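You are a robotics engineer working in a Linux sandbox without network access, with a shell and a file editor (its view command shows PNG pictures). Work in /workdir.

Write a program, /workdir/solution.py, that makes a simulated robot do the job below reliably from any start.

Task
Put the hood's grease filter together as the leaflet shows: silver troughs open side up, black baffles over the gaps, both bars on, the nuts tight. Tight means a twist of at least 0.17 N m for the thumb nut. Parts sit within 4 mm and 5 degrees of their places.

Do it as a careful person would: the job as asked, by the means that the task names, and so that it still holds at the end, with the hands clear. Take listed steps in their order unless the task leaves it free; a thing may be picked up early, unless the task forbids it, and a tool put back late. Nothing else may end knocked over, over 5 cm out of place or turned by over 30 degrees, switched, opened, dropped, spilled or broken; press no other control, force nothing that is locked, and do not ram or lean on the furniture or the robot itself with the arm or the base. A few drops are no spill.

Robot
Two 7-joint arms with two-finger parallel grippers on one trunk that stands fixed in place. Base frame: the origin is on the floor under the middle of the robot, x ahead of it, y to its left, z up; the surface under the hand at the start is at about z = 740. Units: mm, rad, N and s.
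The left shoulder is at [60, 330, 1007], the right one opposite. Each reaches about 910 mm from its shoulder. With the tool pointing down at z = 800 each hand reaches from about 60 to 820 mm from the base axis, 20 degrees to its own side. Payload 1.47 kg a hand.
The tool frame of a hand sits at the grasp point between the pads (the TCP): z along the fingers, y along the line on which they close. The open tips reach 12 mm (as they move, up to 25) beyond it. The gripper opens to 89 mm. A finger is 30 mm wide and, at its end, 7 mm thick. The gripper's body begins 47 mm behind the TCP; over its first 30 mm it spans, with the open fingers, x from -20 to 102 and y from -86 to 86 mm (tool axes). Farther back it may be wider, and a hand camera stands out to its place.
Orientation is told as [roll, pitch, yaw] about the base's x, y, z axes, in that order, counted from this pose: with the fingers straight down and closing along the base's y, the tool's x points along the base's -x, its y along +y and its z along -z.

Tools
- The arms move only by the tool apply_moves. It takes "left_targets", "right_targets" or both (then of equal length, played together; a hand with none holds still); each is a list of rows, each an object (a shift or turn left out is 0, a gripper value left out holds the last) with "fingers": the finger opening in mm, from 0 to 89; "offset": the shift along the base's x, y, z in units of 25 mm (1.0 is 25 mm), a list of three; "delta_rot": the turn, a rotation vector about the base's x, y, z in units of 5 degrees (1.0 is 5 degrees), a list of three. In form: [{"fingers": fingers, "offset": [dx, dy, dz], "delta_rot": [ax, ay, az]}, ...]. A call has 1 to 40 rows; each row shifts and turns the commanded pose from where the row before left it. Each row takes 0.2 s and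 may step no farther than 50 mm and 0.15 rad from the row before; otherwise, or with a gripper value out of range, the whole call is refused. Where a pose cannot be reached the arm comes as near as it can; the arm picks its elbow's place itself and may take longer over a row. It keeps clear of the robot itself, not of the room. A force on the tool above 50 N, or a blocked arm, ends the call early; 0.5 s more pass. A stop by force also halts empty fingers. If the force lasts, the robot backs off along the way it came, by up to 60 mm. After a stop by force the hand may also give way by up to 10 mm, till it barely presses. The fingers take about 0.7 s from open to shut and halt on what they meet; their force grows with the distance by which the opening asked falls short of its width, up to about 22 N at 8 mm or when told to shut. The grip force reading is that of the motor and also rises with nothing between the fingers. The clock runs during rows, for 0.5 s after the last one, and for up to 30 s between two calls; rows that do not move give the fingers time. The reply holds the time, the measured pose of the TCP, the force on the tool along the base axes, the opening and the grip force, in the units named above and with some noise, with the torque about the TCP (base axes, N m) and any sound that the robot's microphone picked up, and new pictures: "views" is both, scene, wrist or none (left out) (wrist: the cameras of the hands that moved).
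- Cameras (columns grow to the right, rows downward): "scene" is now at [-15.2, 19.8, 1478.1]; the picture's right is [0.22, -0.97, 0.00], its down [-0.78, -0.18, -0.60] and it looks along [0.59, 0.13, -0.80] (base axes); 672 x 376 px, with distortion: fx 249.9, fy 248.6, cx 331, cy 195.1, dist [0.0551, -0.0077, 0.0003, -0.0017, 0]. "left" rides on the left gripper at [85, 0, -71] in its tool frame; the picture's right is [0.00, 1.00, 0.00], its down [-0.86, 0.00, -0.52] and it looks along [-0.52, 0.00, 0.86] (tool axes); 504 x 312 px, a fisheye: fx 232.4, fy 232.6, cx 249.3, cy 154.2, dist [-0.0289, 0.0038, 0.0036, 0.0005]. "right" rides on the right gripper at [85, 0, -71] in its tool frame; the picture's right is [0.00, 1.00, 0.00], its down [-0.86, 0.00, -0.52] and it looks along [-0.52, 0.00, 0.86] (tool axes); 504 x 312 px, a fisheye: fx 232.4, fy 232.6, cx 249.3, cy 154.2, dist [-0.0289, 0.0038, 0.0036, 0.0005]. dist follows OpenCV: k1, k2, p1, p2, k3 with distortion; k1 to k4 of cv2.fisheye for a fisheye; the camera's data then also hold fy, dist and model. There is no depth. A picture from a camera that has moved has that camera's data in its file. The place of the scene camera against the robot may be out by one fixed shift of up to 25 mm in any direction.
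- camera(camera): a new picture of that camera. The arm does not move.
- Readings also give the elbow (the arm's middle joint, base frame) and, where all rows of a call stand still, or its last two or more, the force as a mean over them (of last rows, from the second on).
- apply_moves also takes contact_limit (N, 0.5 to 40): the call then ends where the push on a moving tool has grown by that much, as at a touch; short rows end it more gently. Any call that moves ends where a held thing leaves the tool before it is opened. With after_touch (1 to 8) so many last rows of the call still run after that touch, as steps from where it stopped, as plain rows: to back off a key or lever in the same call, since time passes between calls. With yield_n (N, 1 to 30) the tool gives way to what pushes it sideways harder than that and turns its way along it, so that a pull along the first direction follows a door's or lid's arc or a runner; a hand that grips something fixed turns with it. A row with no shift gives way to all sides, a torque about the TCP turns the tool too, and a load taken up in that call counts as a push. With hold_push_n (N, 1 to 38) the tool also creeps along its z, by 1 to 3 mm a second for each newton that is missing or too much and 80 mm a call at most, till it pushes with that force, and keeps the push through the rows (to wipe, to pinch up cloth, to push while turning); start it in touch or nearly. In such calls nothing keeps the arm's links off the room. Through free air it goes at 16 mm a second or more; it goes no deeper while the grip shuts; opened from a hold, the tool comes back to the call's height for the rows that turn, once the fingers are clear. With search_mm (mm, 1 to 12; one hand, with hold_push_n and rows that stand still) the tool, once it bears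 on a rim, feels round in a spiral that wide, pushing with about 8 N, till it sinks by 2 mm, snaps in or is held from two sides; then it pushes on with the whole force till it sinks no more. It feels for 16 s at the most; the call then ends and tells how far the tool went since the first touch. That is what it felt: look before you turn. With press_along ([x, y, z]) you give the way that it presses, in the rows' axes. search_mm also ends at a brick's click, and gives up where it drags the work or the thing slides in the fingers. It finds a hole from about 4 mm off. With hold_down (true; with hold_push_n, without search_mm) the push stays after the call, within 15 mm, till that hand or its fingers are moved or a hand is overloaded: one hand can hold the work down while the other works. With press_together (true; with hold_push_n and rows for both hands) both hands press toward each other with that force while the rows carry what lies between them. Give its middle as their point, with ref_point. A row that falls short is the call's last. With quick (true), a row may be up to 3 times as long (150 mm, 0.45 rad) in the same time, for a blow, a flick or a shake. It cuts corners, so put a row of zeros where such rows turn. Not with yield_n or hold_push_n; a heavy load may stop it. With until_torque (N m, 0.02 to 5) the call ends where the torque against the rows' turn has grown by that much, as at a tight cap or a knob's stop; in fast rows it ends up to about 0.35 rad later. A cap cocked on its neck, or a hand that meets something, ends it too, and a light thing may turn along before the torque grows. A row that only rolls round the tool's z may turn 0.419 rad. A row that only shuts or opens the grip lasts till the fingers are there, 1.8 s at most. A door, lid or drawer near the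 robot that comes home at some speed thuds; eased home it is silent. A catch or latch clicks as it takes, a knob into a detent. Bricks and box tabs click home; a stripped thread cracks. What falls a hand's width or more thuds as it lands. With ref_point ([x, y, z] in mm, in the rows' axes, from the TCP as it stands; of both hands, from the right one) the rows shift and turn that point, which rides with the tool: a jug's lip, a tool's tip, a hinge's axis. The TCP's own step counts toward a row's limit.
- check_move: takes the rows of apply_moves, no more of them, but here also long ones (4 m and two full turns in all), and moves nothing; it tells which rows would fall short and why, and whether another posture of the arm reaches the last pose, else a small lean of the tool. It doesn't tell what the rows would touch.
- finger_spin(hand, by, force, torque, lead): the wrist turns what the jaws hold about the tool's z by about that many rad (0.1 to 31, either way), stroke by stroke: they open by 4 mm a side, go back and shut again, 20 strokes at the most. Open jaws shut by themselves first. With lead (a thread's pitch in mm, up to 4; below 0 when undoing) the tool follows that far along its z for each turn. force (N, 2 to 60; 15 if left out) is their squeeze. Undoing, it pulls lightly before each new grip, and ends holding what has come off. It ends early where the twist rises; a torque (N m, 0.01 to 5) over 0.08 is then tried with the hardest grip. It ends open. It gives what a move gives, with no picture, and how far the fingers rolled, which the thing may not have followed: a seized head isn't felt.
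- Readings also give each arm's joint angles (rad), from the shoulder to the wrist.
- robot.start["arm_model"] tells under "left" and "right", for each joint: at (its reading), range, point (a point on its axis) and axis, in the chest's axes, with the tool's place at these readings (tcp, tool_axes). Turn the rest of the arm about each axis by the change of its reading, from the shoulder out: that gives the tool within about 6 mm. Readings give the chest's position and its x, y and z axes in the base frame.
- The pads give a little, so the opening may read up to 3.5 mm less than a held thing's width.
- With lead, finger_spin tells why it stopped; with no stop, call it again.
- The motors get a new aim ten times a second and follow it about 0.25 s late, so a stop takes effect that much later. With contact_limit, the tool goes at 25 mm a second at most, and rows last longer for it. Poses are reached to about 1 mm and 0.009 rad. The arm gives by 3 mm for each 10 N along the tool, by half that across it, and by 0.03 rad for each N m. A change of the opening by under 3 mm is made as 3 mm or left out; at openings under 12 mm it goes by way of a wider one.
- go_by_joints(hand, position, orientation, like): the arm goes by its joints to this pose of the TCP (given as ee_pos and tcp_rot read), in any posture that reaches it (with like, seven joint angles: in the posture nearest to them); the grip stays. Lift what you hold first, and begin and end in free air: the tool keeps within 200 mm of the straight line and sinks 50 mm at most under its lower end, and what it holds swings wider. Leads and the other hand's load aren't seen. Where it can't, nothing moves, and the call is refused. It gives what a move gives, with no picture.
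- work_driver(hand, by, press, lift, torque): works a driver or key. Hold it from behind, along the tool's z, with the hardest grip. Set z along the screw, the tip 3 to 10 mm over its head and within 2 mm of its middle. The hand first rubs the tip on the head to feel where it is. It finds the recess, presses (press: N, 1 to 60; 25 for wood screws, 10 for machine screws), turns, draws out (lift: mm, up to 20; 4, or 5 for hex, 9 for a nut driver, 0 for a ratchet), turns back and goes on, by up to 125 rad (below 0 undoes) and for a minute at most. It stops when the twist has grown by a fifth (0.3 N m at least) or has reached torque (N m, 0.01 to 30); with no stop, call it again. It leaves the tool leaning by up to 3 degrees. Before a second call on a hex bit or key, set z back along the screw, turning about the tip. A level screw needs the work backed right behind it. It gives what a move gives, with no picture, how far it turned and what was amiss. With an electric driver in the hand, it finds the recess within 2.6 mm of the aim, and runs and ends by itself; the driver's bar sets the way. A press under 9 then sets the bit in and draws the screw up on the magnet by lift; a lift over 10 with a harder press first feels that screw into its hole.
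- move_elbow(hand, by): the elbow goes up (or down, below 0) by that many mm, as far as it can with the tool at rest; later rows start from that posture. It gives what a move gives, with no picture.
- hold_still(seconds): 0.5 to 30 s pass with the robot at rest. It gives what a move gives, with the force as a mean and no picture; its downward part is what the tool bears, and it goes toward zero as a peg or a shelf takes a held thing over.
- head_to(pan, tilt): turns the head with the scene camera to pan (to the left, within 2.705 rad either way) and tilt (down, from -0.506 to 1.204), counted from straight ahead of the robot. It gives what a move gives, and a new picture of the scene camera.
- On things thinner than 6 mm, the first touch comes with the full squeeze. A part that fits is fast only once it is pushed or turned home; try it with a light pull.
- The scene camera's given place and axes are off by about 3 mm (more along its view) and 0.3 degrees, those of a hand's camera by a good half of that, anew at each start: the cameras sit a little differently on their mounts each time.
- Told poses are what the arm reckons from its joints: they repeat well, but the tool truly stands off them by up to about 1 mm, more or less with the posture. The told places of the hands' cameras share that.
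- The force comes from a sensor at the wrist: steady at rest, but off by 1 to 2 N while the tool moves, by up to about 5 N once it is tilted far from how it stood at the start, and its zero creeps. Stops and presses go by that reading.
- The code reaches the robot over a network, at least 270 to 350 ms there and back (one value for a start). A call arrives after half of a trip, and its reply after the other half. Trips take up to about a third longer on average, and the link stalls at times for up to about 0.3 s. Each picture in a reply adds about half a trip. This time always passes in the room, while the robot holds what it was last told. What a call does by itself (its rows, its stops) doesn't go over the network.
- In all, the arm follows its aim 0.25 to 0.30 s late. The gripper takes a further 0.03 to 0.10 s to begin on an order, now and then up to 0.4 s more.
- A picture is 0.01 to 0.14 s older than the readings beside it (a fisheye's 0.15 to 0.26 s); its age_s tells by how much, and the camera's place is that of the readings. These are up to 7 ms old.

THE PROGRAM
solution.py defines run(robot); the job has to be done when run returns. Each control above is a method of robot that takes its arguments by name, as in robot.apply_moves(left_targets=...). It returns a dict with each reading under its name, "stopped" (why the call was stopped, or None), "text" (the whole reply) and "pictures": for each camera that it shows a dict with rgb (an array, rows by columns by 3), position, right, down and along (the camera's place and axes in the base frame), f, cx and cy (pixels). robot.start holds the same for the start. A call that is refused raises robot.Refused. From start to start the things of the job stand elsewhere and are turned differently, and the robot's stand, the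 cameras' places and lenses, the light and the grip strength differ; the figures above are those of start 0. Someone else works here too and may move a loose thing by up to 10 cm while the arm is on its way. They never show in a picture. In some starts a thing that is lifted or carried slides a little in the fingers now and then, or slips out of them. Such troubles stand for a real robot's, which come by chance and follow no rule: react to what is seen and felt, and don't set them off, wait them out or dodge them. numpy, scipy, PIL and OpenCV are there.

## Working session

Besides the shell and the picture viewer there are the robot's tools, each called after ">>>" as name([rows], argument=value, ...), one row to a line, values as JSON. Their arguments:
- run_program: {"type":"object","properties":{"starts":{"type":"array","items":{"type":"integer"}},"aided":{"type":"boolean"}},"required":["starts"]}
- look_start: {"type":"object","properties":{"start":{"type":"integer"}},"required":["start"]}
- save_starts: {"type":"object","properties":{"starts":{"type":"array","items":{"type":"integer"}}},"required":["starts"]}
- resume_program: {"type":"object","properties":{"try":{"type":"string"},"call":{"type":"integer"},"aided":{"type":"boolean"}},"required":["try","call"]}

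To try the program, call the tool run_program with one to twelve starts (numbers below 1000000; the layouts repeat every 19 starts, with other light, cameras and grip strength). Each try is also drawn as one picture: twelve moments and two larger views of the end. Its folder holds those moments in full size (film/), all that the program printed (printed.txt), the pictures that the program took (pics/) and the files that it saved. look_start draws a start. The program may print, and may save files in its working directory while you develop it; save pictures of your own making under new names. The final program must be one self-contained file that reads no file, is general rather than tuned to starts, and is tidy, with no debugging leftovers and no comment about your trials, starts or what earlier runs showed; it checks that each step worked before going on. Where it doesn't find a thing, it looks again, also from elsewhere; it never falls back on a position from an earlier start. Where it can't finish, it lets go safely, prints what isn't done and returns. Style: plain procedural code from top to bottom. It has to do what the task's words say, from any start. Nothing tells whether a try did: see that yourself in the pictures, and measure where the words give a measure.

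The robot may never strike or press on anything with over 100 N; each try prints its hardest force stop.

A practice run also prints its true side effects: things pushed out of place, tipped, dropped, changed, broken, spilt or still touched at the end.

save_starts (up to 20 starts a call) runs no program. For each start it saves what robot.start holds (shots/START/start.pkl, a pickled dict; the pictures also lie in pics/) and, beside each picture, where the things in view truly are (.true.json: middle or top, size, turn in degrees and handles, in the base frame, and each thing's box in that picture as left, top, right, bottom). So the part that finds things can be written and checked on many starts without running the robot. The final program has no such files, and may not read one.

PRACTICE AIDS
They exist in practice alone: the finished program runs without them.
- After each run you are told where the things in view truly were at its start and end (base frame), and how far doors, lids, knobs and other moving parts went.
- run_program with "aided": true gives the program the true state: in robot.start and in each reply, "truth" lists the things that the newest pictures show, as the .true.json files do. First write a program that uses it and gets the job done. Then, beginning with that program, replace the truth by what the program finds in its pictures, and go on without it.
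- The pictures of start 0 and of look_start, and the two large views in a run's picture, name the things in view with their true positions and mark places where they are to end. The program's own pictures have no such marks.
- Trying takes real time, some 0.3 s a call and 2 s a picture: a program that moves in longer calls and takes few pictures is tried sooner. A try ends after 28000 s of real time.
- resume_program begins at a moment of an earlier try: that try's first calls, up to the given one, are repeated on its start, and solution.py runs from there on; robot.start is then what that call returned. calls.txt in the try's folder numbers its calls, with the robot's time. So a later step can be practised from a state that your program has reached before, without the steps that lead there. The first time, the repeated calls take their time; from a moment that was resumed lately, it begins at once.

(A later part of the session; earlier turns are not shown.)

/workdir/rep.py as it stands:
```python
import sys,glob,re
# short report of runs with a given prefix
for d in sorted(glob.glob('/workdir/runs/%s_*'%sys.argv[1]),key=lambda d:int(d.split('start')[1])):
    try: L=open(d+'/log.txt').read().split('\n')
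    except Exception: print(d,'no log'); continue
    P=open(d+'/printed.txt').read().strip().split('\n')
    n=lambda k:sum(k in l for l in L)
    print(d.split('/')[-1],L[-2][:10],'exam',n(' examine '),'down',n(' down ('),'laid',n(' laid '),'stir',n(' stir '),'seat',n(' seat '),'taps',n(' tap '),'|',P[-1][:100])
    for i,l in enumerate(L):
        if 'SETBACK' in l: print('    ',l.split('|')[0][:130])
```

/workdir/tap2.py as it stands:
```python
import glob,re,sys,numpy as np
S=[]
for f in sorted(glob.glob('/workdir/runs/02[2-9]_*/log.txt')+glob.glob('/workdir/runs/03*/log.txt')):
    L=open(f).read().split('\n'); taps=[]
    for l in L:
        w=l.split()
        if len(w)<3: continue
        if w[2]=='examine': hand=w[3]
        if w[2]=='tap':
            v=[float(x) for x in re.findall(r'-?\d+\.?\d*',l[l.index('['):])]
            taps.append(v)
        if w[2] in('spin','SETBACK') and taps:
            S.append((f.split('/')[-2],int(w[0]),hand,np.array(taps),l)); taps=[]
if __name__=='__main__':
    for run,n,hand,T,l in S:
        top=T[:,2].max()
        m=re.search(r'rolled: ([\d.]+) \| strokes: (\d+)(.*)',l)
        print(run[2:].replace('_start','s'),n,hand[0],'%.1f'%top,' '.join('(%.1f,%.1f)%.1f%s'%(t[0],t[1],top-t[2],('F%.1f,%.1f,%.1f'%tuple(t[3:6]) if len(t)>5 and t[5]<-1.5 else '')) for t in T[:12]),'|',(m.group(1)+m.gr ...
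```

>>> run_program(starts=[41,52,45,57,47,39,40,42,43,46,49,51], aided=true)

```text
start 41: the program ran to its end; ended at 1766 s after 670 calls; force stops 0; side effects: none; picture: runs/025_start41/film.png
truly, at the start (base frame, mm): filter frame middle [682.0, 91.0, 759.0], turned -84.0 degrees; silver trough middle [605.0, 365.0, 756.0], turned 0.0 degrees; silver trough middle [665.0, 365.0, 756.0], turned 0.0 degrees; silver trough middle [725.0, 365.0, 756.0], turned 0.0 degrees; silver trough middle [785.0, 365.0, 756.0], turned 0.0 degrees; silver trough middle [851.0, 442.0, 756.0], turned 15.0 degrees; black baffle middle [646.0, -183.0, 755.0], turned 0.0 degrees; black baffle middle [706.0, -182.0, 755.0], turned 0.0 degrees; black baffle middle [766.0, -182.0, 755.0], turned 0.0 degrees; black baffle middle [826.0, -181.0, 755.0], turned 0.0 degrees; clamp bar middle [627.0, 510.0, 759.0], turned -175.0 degrees; clamp bar middle [770.0, -323.0, 759.0], turned 175.0 degrees; thumb nut middle [586.0, -103.0, 755.0], turned -90.0 degrees; thumb nut middle [897.0, -230.0, 747.0], turned 94.0 degrees; thumb nut middle [573.0, -190.0, 755.0], turned -46.0 degrees; thumb nut middle [587.0, -268.0, 755.0], turned -90.0 degrees
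truly, at the end (base frame, mm): filter frame middle [676.0, 93.0, 759.0], turned -83.0 degrees; silver trough middle [664.0, 189.0, 752.0], turned 97.0 degrees; silver trough middle [670.0, 140.0, 752.0], turned 97.0 degrees; silver trough middle [676.0, 92.0, 752.0], turned 97.0 degrees; silver trough middle [681.0, 45.0, 752.0], turned 97.0 degrees; silver trough middle [687.0, -3.0, 752.0], turned 97.0 degrees; black baffle middle [684.0, 23.0, 757.0], turned -83.0 degrees; black baffle middle [679.0, 67.0, 757.0], turned -83.0 degrees; black baffle middle [667.0, 165.0, 757.0], turned 97.0 degrees; black baffle middle [673.0, 116.0, 757.0], turned -83.0 degrees; clamp bar middle [760.0, 102.0, 775.0], turned 97.0 degrees; clamp bar middle [592.0, 83.0, 775.0], turned -83.0 degrees; thumb nut middle [577.0, 205.0, 777.0], turned -90.0 degrees; thumb nut middle [746.0, 225.0, 777.0], turned -155.0 degrees; thumb nut middle [607.0, -39.0, 777.0], turned -11.0 degrees; thumb nut middle [775.0, -19.0, 777.0], turned 119.0 degrees
The filter is assembled and its nuts are tight.

start 52: the program ran to its end; ended at 1673 s after 599 calls; force stops 0; side effects: none; picture: runs/025_start52/film.png
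truly, at the start (base frame, mm): filter frame middle [658.0, 43.0, 759.0], turned -88.0 degrees; silver trough middle [535.0, 319.0, 756.0], turned -2.0 degrees; silver trough middle [595.0, 317.0, 756.0], turned -2.0 degrees; silver trough middle [655.0, 315.0, 756.0], turned -2.0 degrees; silver trough middle [714.0, 313.0, 756.0], turned -2.0 degrees; silver trough middle [774.0, 311.0, 756.0], turned -2.0 degrees; black baffle middle [615.0, -235.0, 755.0], turned 0.0 degrees; black baffle middle [675.0, -235.0, 755.0], turned 0.0 degrees; black baffle middle [735.0, -235.0, 755.0], turned 0.0 degrees; black baffle middle [812.0, -208.0, 755.0], turned -176.0 degrees; clamp bar middle [664.0, 453.0, 759.0], turned -2.0 degrees; clamp bar middle [680.0, -373.0, 759.0], turned 0.0 degrees; thumb nut middle [512.0, -170.0, 751.0], turned 94.0 degrees; thumb nut middle [500.0, -229.0, 752.0], turned 94.0 degrees; thumb nut middle [535.0, -276.0, 755.0], turned 136.0 degrees; thumb nut middle [511.0, -336.0, 749.0], turned 153.0 degrees
truly, at the end (base frame, mm): filter frame middle [653.0, 46.0, 759.0], turned -88.0 degrees; silver trough middle [649.0, 141.0, 752.0], turned 92.0 degrees; silver trough middle [652.0, 93.0, 752.0], turned 92.0 degrees; silver trough middle [652.0, 45.0, 752.0], turned 92.0 degrees; silver trough middle [655.0, -3.0, 752.0], turned 92.0 degrees; silver trough middle [656.0, -51.0, 752.0], turned 92.0 degrees; black baffle middle [655.0, -28.0, 757.0], turned -88.0 degrees; black baffle middle [654.0, 20.0, 757.0], turned -88.0 degrees; black baffle middle [652.0, 68.0, 757.0], turned -88.0 degrees; black baffle middle [650.0, 117.0, 757.0], turned -88.0 degrees; clamp bar middle [738.0, 48.0, 775.0], turned -88.0 degrees; clamp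 bar middle [568.0, 43.0, 775.0], turned 92.0 degrees; thumb nut middle [564.0, 166.0, 777.0], turned -159.0 degrees; thumb nut middle [572.0, -80.0, 777.0], turned -41.0 degrees; thumb nut middle [742.0, -75.0, 777.0], turned 126.0 degrees; thumb nut middle [734.0, 171.0, 777.0], turned -129.0 degrees
The filter is assembled and its nuts are tight.

start 45: the program ran to its end; ended at 1711 s after 627 calls; force stops 0; side effects: none; picture: runs/025_start45/film.png
truly, at the start (base frame, mm): filter frame middle [589.0, 57.0, 759.0], turned -175.0 degrees; silver trough middle [485.0, 293.0, 756.0], turned -177.0 degrees; silver trough middle [557.0, 323.0, 756.0], turned 3.0 degrees; silver trough middle [617.0, 327.0, 756.0], turned 3.0 degrees; silver trough middle [677.0, 330.0, 756.0], turned 3.0 degrees; silver trough middle [737.0, 333.0, 756.0], turned 3.0 degrees; black baffle middle [565.0, -235.0, 755.0], turned 0.0 degrees; black baffle middle [625.0, -235.0, 755.0], turned 0.0 degrees; black baffle middle [685.0, -235.0, 755.0], turned 0.0 degrees; black baffle middle [745.0, -235.0, 755.0], turned 0.0 degrees; clamp bar middle [638.0, 461.0, 759.0], turned 7.0 degrees; clamp bar middle [524.0, -370.0, 759.0], turned -1.0 degrees; thumb nut middle [476.0, -137.0, 755.0], turned 47.0 degrees; thumb nut middle [461.0, -320.0, 749.0], turned -136.0 degrees; thumb nut middle [746.0, -374.0, 755.0], turned 134.0 degrees; thumb nut middle [505.0, -320.0, 755.0], turned -90.0 degrees
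truly, at the end (base frame, mm): filter frame middle [583.0, 54.0, 759.0], turned -175.0 degrees; silver trough middle [679.0, 63.0, 752.0], turned -174.0 degrees; silver trough middle [631.0, 58.0, 752.0], turned 5.0 degrees; silver trough middle [583.0, 55.0, 752.0], turned 5.0 degrees; silver trough middle [535.0, 50.0, 752.0], turned 5.0 degrees; silver trough middle [488.0, 45.0, 752.0], turned 5.0 degrees; black baffle middle [655.0, 62.0, 757.0], turned 5.0 degrees; black baffle middle [608.0, 57.0, 757.0], turned 5.0 degrees; black baffle middle [560.0, 53.0, 757.0], turned 5.0 degrees; black baffle middle [512.0, 48.0, 757.0], turned -174.0 degrees; clamp bar middle [575.0, 139.0, 775.0], turned 6.0 degrees; clamp bar middle [592.0, -30.0, 775.0], turned 5.0 degrees; thumb nut middle [469.0, -42.0, 777.0], turned 141.0 degrees; thumb nut middle [698.0, 151.0, 777.0], turned 173.0 degrees; thumb nut middle [453.0, 128.0, 777.0], turned 77.0 degrees; thumb nut middle [714.0, -19.0, 777.0], turned -128.0 degrees
Setback: the left arm was stopped: stopped in row 4 (left hand): the held thing left the tool; the commanded pose is now the measured one
Setback: the right arm was stopped: stopped in row 4 (right hand): the held thing left the tool; the commanded pose is now the measured one
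The filter is assembled and its nuts are tight.

start 57: the program ran to its end; ended at 1888 s after 726 calls; force stops 0; side effects: none; picture: runs/025_start57/film.png
truly, at the start (base frame, mm): filter frame middle [611.0, 87.0, 759.0], turned 93.0 degrees; silver trough middle [544.0, 354.0, 756.0], turned 1.0 degrees; silver trough middle [854.0, 432.0, 748.0], turned 177.0 degrees; silver trough middle [664.0, 357.0, 756.0], turned 1.0 degrees; silver trough middle [724.0, 358.0, 756.0], turned 1.0 degrees; silver trough middle [784.0, 359.0, 756.0], turned 1.0 degrees; black baffle middle [608.0, -185.0, 755.0], turned 2.0 degrees; black baffle middle [668.0, -183.0, 755.0], turned 2.0 degrees; black baffle middle [728.0, -181.0, 755.0], turned 2.0 degrees; black baffle middle [788.0, -180.0, 755.0], turned 2.0 degrees; clamp bar middle [666.0, 495.0, 759.0], turned 1.0 degrees; clamp bar middle [678.0, -321.0, 759.0], turned 2.0 degrees; thumb nut middle [559.0, -99.0, 755.0], turned 116.0 degrees; thumb nut middle [505.0, -157.0, 751.0], turned 136.0 degrees; thumb nut middle [543.0, -236.0, 755.0], turned 80.0 degrees; thumb nut middle [509.0, -322.0, 749.0], turned 71.0 degrees
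truly, at the end (base frame, mm): filter frame middle [601.0, 89.0, 759.0], turned 93.0 degrees; silver trough middle [596.0, 185.0, 752.0], turned 93.0 degrees; silver trough middle [607.0, -7.0, 752.0], turned 93.0 degrees; silver trough middle [598.0, 137.0, 752.0], turned 93.0 degrees; silver trough middle [601.0, 89.0, 752.0], turned 93.0 degrees; silver trough middle [604.0, 41.0, 752.0], turned 93.0 degrees; black baffle middle [606.0, 17.0, 757.0], turned -87.0 degrees; black baffle middle [603.0, 64.0, 757.0], turned -87.0 degrees; black baffle middle [597.0, 161.0, 757.0], turned 94.0 degrees; black baffle middle [601.0, 113.0, 757.0], turned 93.0 degrees; clamp bar middle [687.0, 93.0, 775.0], turned -87.0 degrees; clamp bar middle [516.0, 85.0, 775.0], turned 93.0 degrees; thumb nut middle [523.0, -38.0, 777.0], turned -165.0 degrees; thumb nut middle [510.0, 207.0, 777.0], turned -173.0 degrees; thumb nut middle [693.0, -29.0, 777.0], turned 25.0 degrees; thumb nut middle [680.0, 216.0, 777.0], turned 70.0 degrees
Setback: the right arm was stopped: stopped in row 4 (right hand): the held thing left the tool; the commanded pose is now the measured one
Setback: the frame is no longer where it was
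The filter is assembled and its nuts are tight.

start 47: the program ran to its end; ended at 1612 s after 555 calls; force stops 0; side effects: none; picture: runs/025_start47/film.png
truly, at the start (base frame, mm): filter frame middle [608.0, -64.0, 759.0], turned -92.0 degrees; silver trough middle [470.0, 208.0, 756.0], turned 4.0 degrees; silver trough middle [530.0, 213.0, 756.0], turned 4.0 degrees; silver trough middle [590.0, 217.0, 756.0], turned 4.0 degrees; silver trough middle [649.0, 222.0, 756.0], turned 4.0 degrees; silver trough middle [709.0, 227.0, 756.0], turned 4.0 degrees; black baffle middle [557.0, -328.0, 755.0], turned -3.0 degrees; black baffle middle [617.0, -331.0, 755.0], turned -3.0 degrees; black baffle middle [677.0, -334.0, 755.0], turned -3.0 degrees; black baffle middle [737.0, -337.0, 755.0], turned -3.0 degrees; clamp bar middle [646.0, 353.0, 759.0], turned -1.0 degrees; clamp bar middle [615.0, -469.0, 759.0], turned -3.0 degrees; thumb nut middle [485.0, -234.0, 755.0], turned 10.0 degrees; thumb nut middle [444.0, -288.0, 752.0], turned -84.0 degrees; thumb nut middle [517.0, -307.0, 755.0], turned -92.0 degrees; thumb nut middle [493.0, -410.0, 755.0], turned -93.0 degrees
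truly, at the end (base frame, mm): filter frame middle [606.0, -65.0, 759.0], turned -91.0 degrees; silver trough middle [607.0, 31.0, 752.0], turned 89.0 degrees; silver trough middle [606.0, -18.0, 752.0], turned 89.0 degrees; silver trough middle [605.0, -65.0, 752.0], turned 89.0 degrees; silver trough middle [604.0, -161.0, 752.0], turned -91.0 degrees; silver trough middle [605.0, -113.0, 752.0], turned -91.0 degrees; black baffle middle [605.0, -139.0, 757.0], turned 89.0 degrees; black baffle middle [606.0, -90.0, 757.0], turned -91.0 degrees; black baffle middle [606.0, -42.0, 757.0], turned -91.0 degrees; black baffle middle [608.0, 7.0, 757.0], turned -91.0 degrees; clamp bar middle [520.0, -64.0, 775.0], turned -91.0 degrees; clamp bar middle [690.0, -66.0, 775.0], turned 89.0 degrees; thumb nut middle [689.0, -189.0, 777.0], turned 16.0 degrees; thumb nut middle [693.0, 57.0, 777.0], turned 9.0 degrees; thumb nut middle [523.0, 59.0, 777.0], turned -55.0 degrees; thumb nut middle [519.0, -187.0, 777.0], turned 3.0 degrees
The filter is assembled and its nuts are tight.

start 39: the program ran to its end; ended at 1913 s after 681 calls; force stops 0; side effects: none; picture: runs/025_start39/film.png
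truly, at the start (base frame, mm): filter frame middle [581.0, 11.0, 759.0], turned 10.0 degrees; silver trough middle [458.0, 247.0, 755.0], turned -146.0 degrees; silver trough middle [565.0, 265.0, 756.0], turned 0.0 degrees; silver trough middle [625.0, 265.0, 756.0], turned 0.0 degrees; silver trough middle [685.0, 265.0, 756.0], turned 0.0 degrees; silver trough middle [745.0, 265.0, 756.0], turned 0.0 degrees; black baffle middle [565.0, -240.0, 755.0], turned -176.0 degrees; black baffle middle [615.0, -283.0, 755.0], turned 1.0 degrees; black baffle middle [673.0, -243.0, 755.0], turned -174.0 degrees; black baffle middle [735.0, -279.0, 755.0], turned 1.0 degrees; clamp bar middle [630.0, 403.0, 759.0], turned 0.0 degrees; clamp bar middle [623.0, -420.0, 759.0], turned 1.0 degrees; thumb nut middle [678.0, -370.0, 755.0], turned -179.0 degrees; thumb nut middle [494.0, -261.0, 755.0], turned -89.0 degrees; thumb nut middle [446.0, -259.0, 752.0], turned -86.0 degrees; thumb nut middle [478.0, -354.0, 755.0], turned -174.0 degrees
truly, at the end (base frame, mm): filter frame middle [577.0, 3.0, 759.0], turned 10.0 degrees; silver trough middle [671.0, 19.0, 752.0], turned -170.0 degrees; silver trough middle [624.0, 11.0, 752.0], turned 10.0 degrees; silver trough middle [577.0, 3.0, 752.0], turned 10.0 degrees; silver trough middle [530.0, -6.0, 752.0], turned 10.0 degrees; silver trough middle [483.0, -13.0, 752.0], turned 10.0 degrees; black baffle middle [647.0, 15.0, 757.0], turned -170.0 degrees; black baffle middle [600.0, 8.0, 757.0], turned 10.0 degrees; black baffle middle [553.0, -1.0, 757.0], turned -170.0 degrees; black baffle middle [506.0, -9.0, 757.0], turned 10.0 degrees; clamp bar middle [563.0, 86.0, 775.0], turned 10.0 degrees; clamp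 bar middle [592.0, -81.0, 775.0], turned 10.0 degrees; thumb nut middle [441.0, 66.0, 777.0], turned -127.0 degrees; thumb nut middle [470.0, -101.0, 777.0], turned 9.0 degrees; thumb nut middle [684.0, 108.0, 777.0], turned 63.0 degrees; thumb nut middle [712.0, -60.0, 777.0], turned -67.0 degrees
Setback: the trough is no longer where it was
Setback: the right arm was stopped: stopped in row 5 (right hand): the held thing left the tool; the commanded pose is now the measured one
The filter is assembled and its nuts are tight.

start 40: the program ran to its end; ended at 1641 s after 617 calls; force stops 0; side effects: none; picture: runs/025_start40/film.png
truly, at the start (base frame, mm): filter frame middle [655.0, 10.0, 759.0], turned 163.0 degrees; silver trough middle [525.0, 279.0, 756.0], turned -1.0 degrees; silver trough middle [585.0, 278.0, 756.0], turned -1.0 degrees; silver trough middle [645.0, 278.0, 756.0], turned -1.0 degrees; silver trough middle [705.0, 277.0, 756.0], turned -1.0 degrees; silver trough middle [765.0, 276.0, 756.0], turned -1.0 degrees; black baffle middle [602.0, -258.0, 755.0], turned 1.0 degrees; black baffle middle [662.0, -257.0, 755.0], turned 1.0 degrees; black baffle middle [736.0, -235.0, 755.0], turned -177.0 degrees; black baffle middle [782.0, -254.0, 755.0], turned 1.0 degrees; clamp bar middle [728.0, 405.0, 759.0], turned 176.0 degrees; clamp bar middle [522.0, -387.0, 759.0], turned 0.0 degrees; thumb nut middle [546.0, -171.0, 755.0], turned -15.0 degrees; thumb nut middle [507.0, -165.0, 755.0], turned -149.0 degrees; thumb nut middle [507.0, -228.0, 755.0], turned -93.0 degrees; thumb nut middle [539.0, -276.0, 755.0], turned -32.0 degrees
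truly, at the end (base frame, mm): filter frame middle [650.0, 11.0, 759.0], turned 163.0 degrees; silver trough middle [741.0, -18.0, 752.0], turned -18.0 degrees; silver trough middle [695.0, -3.0, 752.0], turned -17.0 degrees; silver trough middle [649.0, 12.0, 752.0], turned -18.0 degrees; silver trough middle [603.0, 26.0, 752.0], turned -17.0 degrees; silver trough middle [559.0, 40.0, 752.0], turned -17.0 degrees; black baffle middle [718.0, -11.0, 757.0], turned -17.0 degrees; black baffle middle [674.0, 4.0, 757.0], turned -18.0 degrees; black baffle middle [627.0, 19.0, 757.0], turned 162.0 degrees; black baffle middle [581.0, 34.0, 757.0], turned -17.0 degrees; clamp bar middle [676.0, 93.0, 775.0], turned 163.0 degrees; clamp bar middle [625.0, -70.0, 775.0], turned -17.0 degrees; thumb nut middle [793.0, 56.0, 777.0], turned -56.0 degrees; thumb nut middle [507.0, -33.0, 777.0], turned -50.0 degrees; thumb nut middle [742.0, -107.0, 777.0], turned 18.0 degrees; thumb nut middle [558.0, 129.0, 777.0], turned -57.0 degrees
The filter is assembled and its nuts are tight.

start 42: the program ran to its end; ended at 1795 s after 687 calls; force stops 0; side effects: none; picture: runs/025_start42/film.png
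truly, at the start (base frame, mm): filter frame middle [629.0, 41.0, 759.0], turned -170.0 degrees; silver trough middle [502.0, 320.0, 756.0], turned -1.0 degrees; silver trough middle [562.0, 320.0, 756.0], turned -1.0 degrees; silver trough middle [622.0, 319.0, 756.0], turned -1.0 degrees; silver trough middle [797.0, 377.0, 753.0], turned 2.0 degrees; silver trough middle [742.0, 318.0, 756.0], turned -1.0 degrees; black baffle middle [538.0, -240.0, 755.0], turned 8.0 degrees; black baffle middle [597.0, -232.0, 755.0], turned 8.0 degrees; black baffle middle [657.0, -224.0, 755.0], turned 8.0 degrees; black baffle middle [725.0, -217.0, 755.0], turned -176.0 degrees; clamp bar middle [628.0, 457.0, 759.0], turned -1.0 degrees; clamp bar middle [621.0, -368.0, 759.0], turned 8.0 degrees; thumb nut middle [459.0, -180.0, 755.0], turned -30.0 degrees; thumb nut middle [475.0, -223.0, 755.0], turned -82.0 degrees; thumb nut middle [494.0, -283.0, 755.0], turned -165.0 degrees; thumb nut middle [453.0, -372.0, 751.0], turned 11.0 degrees
truly, at the end (base frame, mm): filter frame middle [628.0, 34.0, 759.0], turned -170.0 degrees; silver trough middle [722.0, 50.0, 752.0], turned 10.0 degrees; silver trough middle [675.0, 42.0, 752.0], turned 10.0 degrees; silver trough middle [627.0, 34.0, 752.0], turned 10.0 degrees; silver trough middle [534.0, 18.0, 752.0], turned 10.0 degrees; silver trough middle [580.0, 26.0, 752.0], turned 10.0 degrees; black baffle middle [698.0, 47.0, 757.0], turned 9.0 degrees; black baffle middle [652.0, 39.0, 757.0], turned 9.0 degrees; black baffle middle [605.0, 31.0, 757.0], turned 9.0 degrees; black baffle middle [556.0, 23.0, 757.0], turned -170.0 degrees; clamp bar middle [614.0, 118.0, 775.0], turned 10.0 degrees; clamp bar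 middle [643.0, -49.0, 775.0], turned 10.0 degrees; thumb nut middle [763.0, -29.0, 777.0], turned -39.0 degrees; thumb nut middle [521.0, -70.0, 777.0], turned 5.0 degrees; thumb nut middle [492.0, 98.0, 777.0], turned 153.0 degrees; thumb nut middle [735.0, 139.0, 777.0], turned 1.0 degrees
The filter is assembled and its nuts are tight.

start 43: the program ran to its end; ended at 1594 s after 524 calls; force stops 0; side effects: none; picture: runs/025_start43/film.png
truly, at the start (base frame, mm): filter frame middle [572.0, 91.0, 759.0], turned -90.0 degrees; silver trough middle [486.0, 375.0, 756.0], turned -3.0 degrees; silver trough middle [546.0, 372.0, 756.0], turned -3.0 degrees; silver trough middle [605.0, 368.0, 756.0], turned -3.0 degrees; silver trough middle [665.0, 365.0, 756.0], turned -3.0 degrees; silver trough middle [742.0, 373.0, 756.0], turned -10.0 degrees; black baffle middle [552.0, -172.0, 755.0], turned -3.0 degrees; black baffle middle [611.0, -175.0, 755.0], turned -3.0 degrees; black baffle middle [671.0, -178.0, 755.0], turned -3.0 degrees; black baffle middle [731.0, -182.0, 755.0], turned -3.0 degrees; clamp bar middle [618.0, 506.0, 759.0], turned -3.0 degrees; clamp bar middle [609.0, -313.0, 759.0], turned -3.0 degrees; thumb nut middle [447.0, -74.0, 752.0], turned -98.0 degrees; thumb nut middle [462.0, -142.0, 755.0], turned -8.0 degrees; thumb nut middle [490.0, -198.0, 755.0], turned -93.0 degrees; thumb nut middle [509.0, -96.0, 755.0], turned 141.0 degrees
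truly, at the end (base frame, mm): filter frame middle [573.0, 94.0, 759.0], turned -88.0 degrees; silver trough middle [570.0, 190.0, 752.0], turned 91.0 degrees; silver trough middle [572.0, 143.0, 752.0], turned 91.0 degrees; silver trough middle [574.0, 94.0, 752.0], turned 91.0 degrees; silver trough middle [574.0, 46.0, 752.0], turned 91.0 degrees; silver trough middle [575.0, -1.0, 752.0], turned 91.0 degrees; black baffle middle [575.0, 21.0, 757.0], turned -89.0 degrees; black baffle middle [575.0, 69.0, 757.0], turned -89.0 degrees; black baffle middle [573.0, 117.0, 757.0], turned -89.0 degrees; black baffle middle [572.0, 167.0, 757.0], turned 91.0 degrees; clamp bar middle [658.0, 97.0, 775.0], turned -89.0 degrees; clamp bar middle [488.0, 93.0, 775.0], turned 92.0 degrees; thumb nut middle [655.0, 220.0, 777.0], turned -69.0 degrees; thumb nut middle [662.0, -26.0, 777.0], turned -62.0 degrees; thumb nut middle [492.0, -31.0, 777.0], turned -87.0 degrees; thumb nut middle [485.0, 215.0, 777.0], turned -107.0 degrees
The filter is assembled and its nuts are tight.

start 46: the program ran to its end; ended at 1855 s after 649 calls; force stops 0; side effects: none; picture: runs/025_start46/film.png
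truly, at the start (base frame, mm): filter frame middle [582.0, 44.0, 759.0], turned -7.0 degrees; silver trough middle [454.0, 329.0, 752.0], turned 0.0 degrees; silver trough middle [550.0, 286.0, 756.0], turned 3.0 degrees; silver trough middle [625.0, 315.0, 756.0], turned 0.0 degrees; silver trough middle [685.0, 315.0, 756.0], turned 0.0 degrees; silver trough middle [765.0, 265.0, 756.0], turned 176.0 degrees; black baffle middle [565.0, -235.0, 755.0], turned 0.0 degrees; black baffle middle [625.0, -235.0, 755.0], turned 0.0 degrees; black baffle middle [685.0, -235.0, 755.0], turned 0.0 degrees; black baffle middle [745.0, -235.0, 755.0], turned 0.0 degrees; clamp bar middle [630.0, 453.0, 759.0], turned 0.0 degrees; clamp bar middle [630.0, -373.0, 759.0], turned 0.0 degrees; thumb nut middle [459.0, -120.0, 747.0], turned -118.0 degrees; thumb nut middle [473.0, -230.0, 755.0], turned -126.0 degrees; thumb nut middle [463.0, -293.0, 751.0], turned 168.0 degrees; thumb nut middle [509.0, -156.0, 755.0], turned 57.0 degrees
truly, at the end (base frame, mm): filter frame middle [571.0, 43.0, 759.0], turned -6.0 degrees; silver trough middle [667.0, 33.0, 752.0], turned -6.0 degrees; silver trough middle [619.0, 38.0, 752.0], turned -6.0 degrees; silver trough middle [571.0, 43.0, 752.0], turned -6.0 degrees; silver trough middle [524.0, 49.0, 752.0], turned -6.0 degrees; silver trough middle [476.0, 54.0, 752.0], turned -6.0 degrees; black baffle middle [644.0, 36.0, 757.0], turned -6.0 degrees; black baffle middle [596.0, 41.0, 757.0], turned -6.0 degrees; black baffle middle [549.0, 46.0, 757.0], turned -6.0 degrees; black baffle middle [500.0, 51.0, 757.0], turned 174.0 degrees; clamp bar middle [581.0, 127.0, 775.0], turned -6.0 degrees; clamp bar middle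 [561.0, -41.0, 775.0], turned -6.0 degrees; thumb nut middle [684.0, -55.0, 777.0], turned -8.0 degrees; thumb nut middle [458.0, 141.0, 777.0], turned 103.0 degrees; thumb nut middle [703.0, 114.0, 777.0], turned 43.0 degrees; thumb nut middle [439.0, -28.0, 777.0], turned 21.0 degrees
Setback: the left arm was stopped: stopped in row 4 (left hand): the held thing left the tool; the commanded pose is now the measured one
Setback: the right arm was stopped: stopped in row 4 (right hand): the held thing left the tool; the commanded pose is now the measured one
The filter is assembled and its nuts are tight.

start 49: the program ran to its end; ended at 1966 s after 685 calls; force stops 0; side effects: none; picture: runs/025_start49/film.png
truly, at the start (base frame, mm): filter frame middle [620.0, 1.0, 759.0], turned -173.0 degrees; silver trough middle [505.0, 315.0, 756.0], turned 0.0 degrees; silver trough middle [565.0, 315.0, 756.0], turned 0.0 degrees; silver trough middle [625.0, 315.0, 756.0], turned 0.0 degrees; silver trough middle [685.0, 315.0, 756.0], turned 0.0 degrees; silver trough middle [745.0, 315.0, 756.0], turned 0.0 degrees; black baffle middle [559.0, -238.0, 755.0], turned 0.0 degrees; black baffle middle [619.0, -238.0, 755.0], turned 0.0 degrees; black baffle middle [679.0, -238.0, 755.0], turned 0.0 degrees; black baffle middle [739.0, -238.0, 755.0], turned 0.0 degrees; clamp bar middle [630.0, 453.0, 759.0], turned 0.0 degrees; clamp bar middle [624.0, -376.0, 759.0], turned 0.0 degrees; thumb nut middle [467.0, -283.0, 755.0], turned -171.0 degrees; thumb nut middle [792.0, -344.0, 751.0], turned 86.0 degrees; thumb nut middle [792.0, -243.0, 751.0], turned 123.0 degrees; thumb nut middle [471.0, -179.0, 755.0], turned -60.0 degrees
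truly, at the end (base frame, mm): filter frame middle [615.0, 3.0, 759.0], turned -174.0 degrees; silver trough middle [709.0, 13.0, 752.0], turned 6.0 degrees; silver trough middle [662.0, 7.0, 752.0], turned 6.0 degrees; silver trough middle [615.0, 2.0, 752.0], turned 6.0 degrees; silver trough middle [567.0, -3.0, 752.0], turned 6.0 degrees; silver trough middle [520.0, -7.0, 752.0], turned 6.0 degrees; black baffle middle [686.0, 10.0, 757.0], turned 6.0 degrees; black baffle middle [639.0, 6.0, 757.0], turned 6.0 degrees; black baffle middle [592.0, 0.0, 757.0], turned 6.0 degrees; black baffle middle [543.0, -5.0, 757.0], turned 6.0 degrees; clamp bar middle [606.0, 87.0, 775.0], turned 6.0 degrees; clamp bar middle [624.0, -83.0, 775.0], turned 6.0 degrees; thumb nut middle [746.0, -69.0, 777.0], turned -115.0 degrees; thumb nut middle [728.0, 100.0, 777.0], turned -20.0 degrees; thumb nut middle [483.0, 74.0, 777.0], turned 125.0 degrees; thumb nut middle [501.0, -95.0, 777.0], turned -24.0 degrees
Setback: the nut has shifted in the fingers
The filter is assembled and its nuts are tight.

start 51: the program ran to its end; ended at 1748 s after 669 calls; force stops 0; side effects: none; picture: runs/025_start51/film.png
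truly, at the start (base frame, mm): filter frame middle [613.0, 25.0, 759.0], turned 179.0 degrees; silver trough middle [485.0, 275.0, 756.0], turned -2.0 degrees; silver trough middle [545.0, 274.0, 756.0], turned -2.0 degrees; silver trough middle [605.0, 272.0, 756.0], turned -2.0 degrees; silver trough middle [665.0, 270.0, 756.0], turned -2.0 degrees; silver trough middle [725.0, 269.0, 756.0], turned -2.0 degrees; black baffle middle [550.0, -232.0, 755.0], turned -3.0 degrees; black baffle middle [610.0, -235.0, 755.0], turned -3.0 degrees; black baffle middle [670.0, -238.0, 755.0], turned -3.0 degrees; black baffle middle [730.0, -242.0, 755.0], turned -3.0 degrees; clamp bar middle [613.0, 410.0, 759.0], turned -2.0 degrees; clamp bar middle [607.0, -373.0, 759.0], turned -3.0 degrees; thumb nut middle [500.0, -295.0, 755.0], turned 100.0 degrees; thumb nut middle [787.0, -205.0, 750.0], turned 80.0 degrees; thumb nut middle [453.0, -128.0, 751.0], turned -104.0 degrees; thumb nut middle [460.0, -201.0, 755.0], turned 123.0 degrees
truly, at the end (base frame, mm): filter frame middle [608.0, 22.0, 759.0], turned 180.0 degrees; silver trough middle [704.0, 21.0, 752.0], turned 0.0 degrees; silver trough middle [656.0, 21.0, 752.0], turned 0.0 degrees; silver trough middle [608.0, 22.0, 752.0], turned 0.0 degrees; silver trough middle [560.0, 22.0, 752.0], turned 0.0 degrees; silver trough middle [513.0, 23.0, 752.0], turned 0.0 degrees; black baffle middle [680.0, 22.0, 757.0], turned -1.0 degrees; black baffle middle [634.0, 21.0, 757.0], turned 0.0 degrees; black baffle middle [585.0, 23.0, 757.0], turned 0.0 degrees; black baffle middle [537.0, 23.0, 757.0], turned 0.0 degrees; clamp bar middle [609.0, 106.0, 775.0], turned 0.0 degrees; clamp bar middle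 [608.0, -63.0, 775.0], turned 0.0 degrees; thumb nut middle [485.0, -62.0, 777.0], turned 54.0 degrees; thumb nut middle [732.0, 106.0, 777.0], turned 129.0 degrees; thumb nut middle [486.0, 108.0, 777.0], turned -72.0 degrees; thumb nut middle [731.0, -64.0, 777.0], turned 69.0 degrees
Setback: the left arm was stopped: stopped in row 4 (left hand): the held thing left the tool; the commanded pose is now the measured one
Setback: the left arm was stopped: stopped in row 4 (left hand): the held thing left the tool; the commanded pose is now the measured one
The filter is assembled and its nuts are tight.
```

View /workdir/runs/025_start46/film.png

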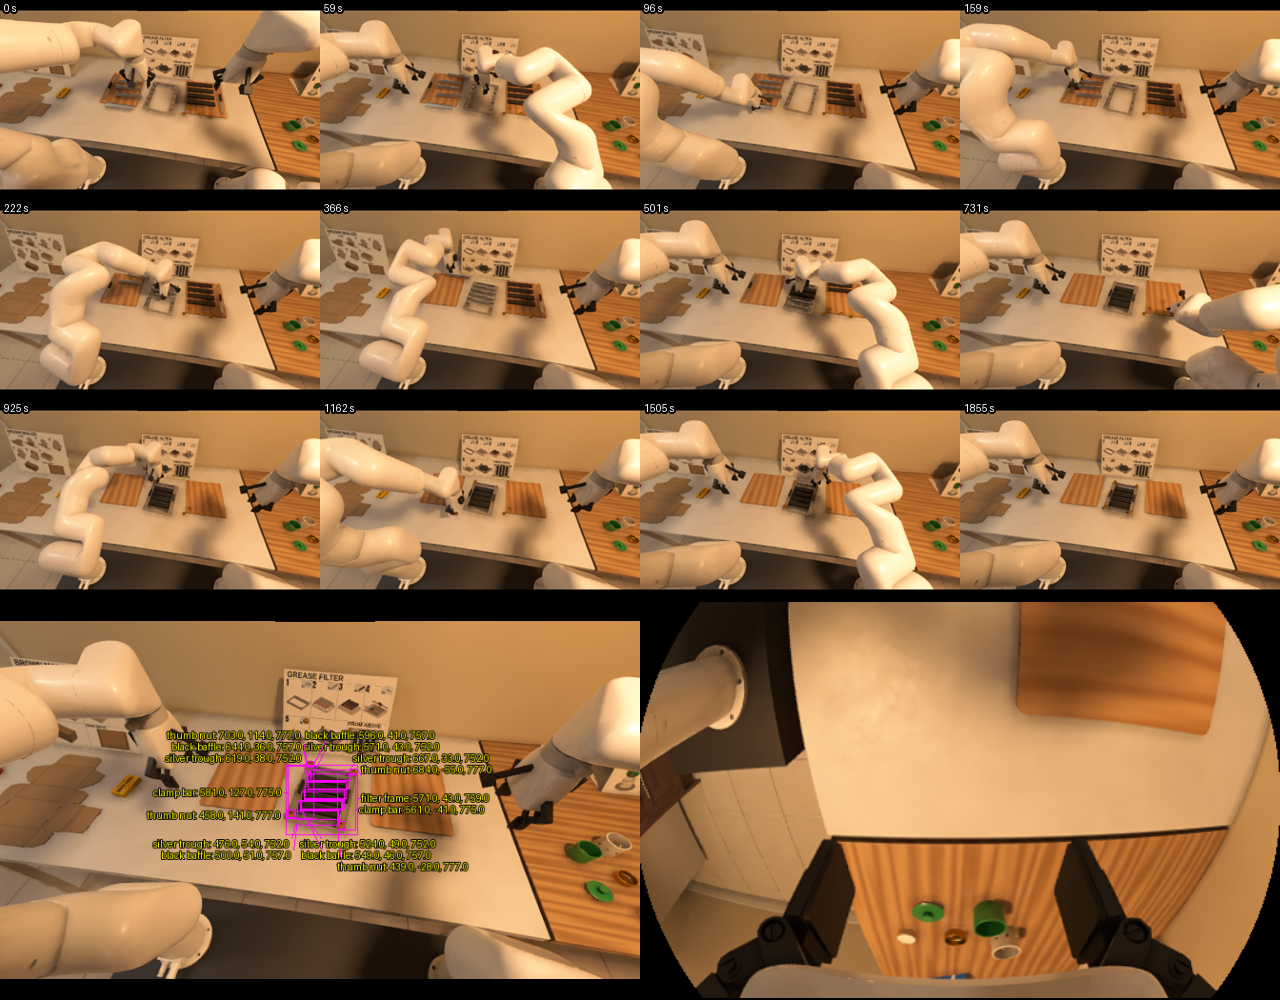

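```bash
cd /workdir; cp -r src tmp/src_025; python3 rep.py 025 | cut -c1-140; sed -i "s#02\[2-9\]_\*#025_*#" tap2.py; python3 tap2.py | cut -c1-230
```

```text
025_start39  678  1906 exam 19 down 2 laid 11 stir 10 seat 30 taps 19 | The filter is assembled and its nuts are tight.
      184   313 SETBACK the trough is no longer where it was 
      577  1570 SETBACK the right arm was stopped: stopped in row 5 (right hand): the held thing left the tool; the commanded pose is n
025_start40  614  1632 exam 18 down 3 laid 11 stir 5 seat 30 taps 16 | The filter is assembled and its nuts are tight.
025_start41  667  1759 exam 20 down 4 laid 15 stir 13 seat 30 taps 13 | The filter is assembled and its nuts are tight.
025_start42  684  1787 exam 18 down 3 laid 12 stir 14 seat 30 taps 25 | The filter is assembled and its nuts are tight.
025_start43  521  1587 exam 17 down 2 laid 11 stir 7 seat 30 taps 10 | The filter is assembled and its nuts are tight.
025_start45  624  1704 exam 18 down 1 laid 11 stir 6 seat 30 taps 12 | The filter is assembled and its nuts are tight.
      145   258 SETBACK the left arm was stopped: stopped in row 4 (left hand): the held thing left the tool; the commanded pose is now
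      288   502 SETBACK the right arm was stopped: stopped in row 4 (right hand): the held thing left the tool; the commanded pose is n
025_start46  646  1846 exam 21 down 4 laid 11 stir 6 seat 30 taps 12 | The filter is assembled and its nuts are tight.
      146   254 SETBACK the left arm was stopped: stopped in row 4 (left hand): the held thing left the tool; the commanded pose is now
      471  1049 SETBACK the right arm was stopped: stopped in row 4 (right hand): the held thing left the tool; the commanded pose is n
025_start47  552  1606 exam 18 down 3 laid 11 stir 2 seat 30 taps 14 | The filter is assembled and its nuts are tight.
025_start49  682  1958 exam 18 down 3 laid 11 stir 6 seat 30 taps 25 | The filter is assembled and its nuts are tight.
      457  1183 SETBACK the nut has shifted in the fingers 
025_start51  666  1741 exam 20 down 3 laid 11 stir 10 seat 30 taps 13 | The filter is assembled and its nuts are tight.
      114   199 SETBACK the left arm was stopped: stopped in row 4 (left hand): the held thing left the tool; the commanded pose is now
      154   267 SETBACK the left arm was stopped: stopped in row 4 (left hand): the held thing left the tool; the commanded pose is now
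025_start52  596  1666 exam 19 down 4 laid 11 stir 7 seat 30 taps 9 | The filter is assembled and its nuts are tight.
025_start57  723  1872 exam 22 down 6 laid 11 stir 9 seat 30 taps 13 | The filter is assembled and its nuts are tight.
      625  1549 SETBACK the right arm was stopped: stopped in row 4 (right hand): the held thing left the tool; the commanded pose is n
      700  1834 SETBACK the frame is no longer where it was 
5s39 454 l 777.9 (0.0,3.0)0.0 (0.0,0.0)0.8 (0.8,0.0)3.2 | 17.628
5s39 497 r 778.2 (0.0,3.0)0.0 (0.0,0.0)3.3F1.4,-0.3,-4.0 (0.2,0.0)3.4 | 19.722
5s39 554 r 777.7 (0.0,3.0)0.0 (0.0,0.0)0.1 (-1.4,0.0)0.1 (1.4,0.0)0.9 (1.2,-0.8)0.4 (1.2,0.8)1.2 (2.0,0.6)3.4 | 20.246
5s39 645 r 780.0 (0.0,3.0)0.1 (0.0,0.0)0.5 (-1.2,0.0)0.3 (1.2,0.0)1.0 (0.8,-0.8)0.0 (0.8,0.8)3.6 | 19.199
5s40 417 r 777.4 (0.0,3.0)0.0 (0.0,0.0)2.9F0.6,0.8,-2.0 | 19.897
5s40 455 r 777.8 (0.0,3.0)0.0 (0.0,0.0)3.2 | 19.373
5s40 489 r 777.9 (0.0,3.0)0.0 (0.0,0.0)3.1 | 19.548
5s40 583 l 778.3 (0.0,3.0)0.3 (0.0,0.0)0.6 (-1.2,0.0)0.0 (1.0,0.0)3.3F0.2,0.2,-2.6 (1.0,0.4)0.1 (0.8,-0.8)3.1F-1.5,0.0,-1.9 (0.8,-0.8)0.0 (1.4,-0.6)0.2 (0.2,-0.8)0.7 (0.4,0.2)3.2 | 17.453
5s41 475 r 777.8 (0.0,3.0)0.0 (0.0,0.0)2.6 | 19.722
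5s41 523 r 778.4 (0.0,3.0)0.4 (0.0,0.0)0.8 (-1.2,0.0)0.0 (1.0,0.0)3.0 | 20.071
5s41 575 r 778.0 (0.0,3.0)0.2 (0.0,0.0)0.6 (-1.2,0.0)0.0 (1.0,0.0)1.4 (0.8,0.6)3.2 | 19.373
5s41 634 l 778.7 (0.0,3.0)0.0 (0.0,0.0)3.2 | 17.453
5s42 515 l 778.0 (0.0,3.0)0.2 (0.0,0.0)0.1 (-1.6,0.0)0.1 (1.6,0.0)0.6 (1.0,-1.0)0.1 (1.0,1.0)3.1F1.1,1.5,-2.4 (1.2,1.2)0.7 (0.4,1.0)0.0 (1.8,0.8)0.4 (0.8,0.4)0.1 (1.4,1.8)3.1F2.5,-0.1,-4.4 (1.8,1.6)1.0 | 17.628
5s42 553 r 778.4 (0.0,3.0)0.0 (0.0,0.0)3.2 | 19.722
5s42 588 r 777.9 (0.0,3.0)0.0 (0.0,0.0)3.1F0.4,1.2,-2.3 | 19.548
5s42 651 r 777.8 (0.0,3.0)0.0 (0.0,0.0)0.8 (0.8,0.0)0.3 (-0.8,0.0)0.1 (0.2,-1.0)0.1 (0.2,1.0)0.9 (-0.6,1.0)0.9 (0.4,1.0)3.0 | 19.722
5s43 368 r 778.2 (0.0,3.0)0.0 (0.0,0.0)3.0 | 19.722
5s43 412 r 778.1 (0.0,3.0)0.0 (0.0,0.0)1.0 (0.8,0.0)1.5 (0.6,-0.4)3.3 | 20.071
5s43 466 l 778.0 (0.0,3.0)0.0 (0.0,0.0)3.3F0.4,-0.6,-1.6 | 17.453
5s43 506 r 778.1 (0.0,3.0)0.0 (0.0,0.0)2.8 | 19.024
5s45 468 l 778.0 (0.0,3.0)0.0 (0.0,0.0)3.1 | 17.628
5s45 507 r 778.4 (0.0,3.0)0.0 (0.0,0.0)3.3F1.6,0.2,-4.0 (0.2,0.0)3.0 | 19.722
5s45 550 r 778.1 (0.0,3.0)0.1 (0.0,0.0)0.6 (-1.2,0.0)0.0 (1.0,0.0)3.3 | 20.071
5s45 591 r 778.3 (0.0,3.0)0.0 (0.0,0.0)0.6 (1.0,0.0)3.1 | 19.722
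5s46 446 l 777.9 (0.0,3.0)0.0 (0.0,0.0)3.1 | 17.453
5s46 544 l 777.2 (0.0,3.0)0.0 (0.0,0.0)3.0F1.3,-0.8,-2.2 | 17.977
5s46 583 r 780.3 (0.0,3.0)0.0 (0.0,0.0)3.1 | 19.548
5s46 633 r 777.9 (0.0,3.0)0.1 (0.0,0.0)0.0 (-1.6,0.0)0.1 (1.6,0.0)0.8 (1.2,0.8)0.2 (1.2,-1.0)3.0 | 20.071
5s47 397 r 778.8 (0.0,3.0)0.0 (0.0,0.0)3.1 | 19.373
5s47 444 r 777.9 (0.0,3.0)0.0 (0.0,0.0)0.4 (-1.2,0.0)0.2 (1.2,0.0)3.1 | 19.548
5s47 489 r 778.6 (0.0,3.0)0.1 (0.0,0.0)0.2 (-1.4,0.0)0.0 (1.4,0.0)3.1 | 9.547
5s47 537 l 778.6 (0.0,3.0)0.1 (0.0,0.0)0.1 (-1.6,0.0)0.0 (1.4,0.0)3.0 | 17.628
5s49 370 r 778.1 (0.0,3.0)0.0 (0.0,0.0)2.9 | 19.722
5s49 407 r 778.4 (0.0,3.0)0.0 (0.0,0.0)3.0 | 20.246
5s49 578 l 777.7 (0.0,3.0)0.1 (0.0,0.0)0.0 (-1.6,0.0)0.0 (1.6,0.0)0.0 (0.0,-1.4)0.2 (0.2,1.4)3.2F0.8,-0.3,-1.7 (-0.4,1.4)0.1 (1.0,1.4)0.3 (0.2,0.6)0.0 (-1.6,-1.6)0.1 (1.6,-1.6)0.2 (2.6,1.2)0.2 | 17.628
5s49 651 l 777.8 (0.0,3.0)0.2 (0.0,0.0)0.0 (-1.6,0.0)0.2 (1.6,0.0)0.7 (1.2,1.0)3.2F0.6,-0.5,-1.6 | 18.151
5s51 460 r 777.8 (0.0,3.0)0.0 (0.0,0.0)3.0 | 19.722
5s51 500 r 778.1 (0.0,3.0)0.0 (0.0,0.0)0.6 (1.0,0.0)3.3F1.0,1.1,-1.7 | 19.548
5s51 557 r 780.0 (0.0,3.0)0.0 (0.0,0.0)2.9 | 19.722
5s51 633 l 776.9 (0.0,3.0)0.0 (0.0,0.0)0.0 (-1.6,0.0)0.1 (1.6,0.0)1.0 (1.4,-0.8)0.7 (1.2,0.6)3.0 | 17.628
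5s52 432 l 778.4 (0.0,3.0)0.0 (0.0,0.0)0.0 (-1.6,0.0)3.1 | 17.453
5s52 468 r 778.0 (0.0,3.0)0.0 (0.0,0.0)3.2F1.1,0.5,-2.0 | 19.722
5s52 527 l 777.8 (0.0,3.0)0.0 (0.0,0.0)3.1 | 17.802
5s52 563 l 778.4 (0.0,3.0)0.0 (0.0,0.0)3.2 | 17.977
5s57 480 l 780.4 (0.0,3.0)0.0 (0.0,0.0)2.6F-0.4,0.2,-1.6 | 17.453
5s57 563 l 778.0 (0.0,3.0)0.0 (0.0,0.0)0.1 (1.4,0.0)0.1 (-1.4,0.0)0.1 (0.0,-1.4)0.0 (0.0,1.2)0.6 (-1.2,1.4)2.9 | 17.802
5s57 601 r 778.0 (0.0,3.0)0.0 (0.0,0.0)3.2 | 19.722
5s57 678 r 777.7 (0.0,3.0)0.0 (0.0,0.0)3.2 | 20.071
```

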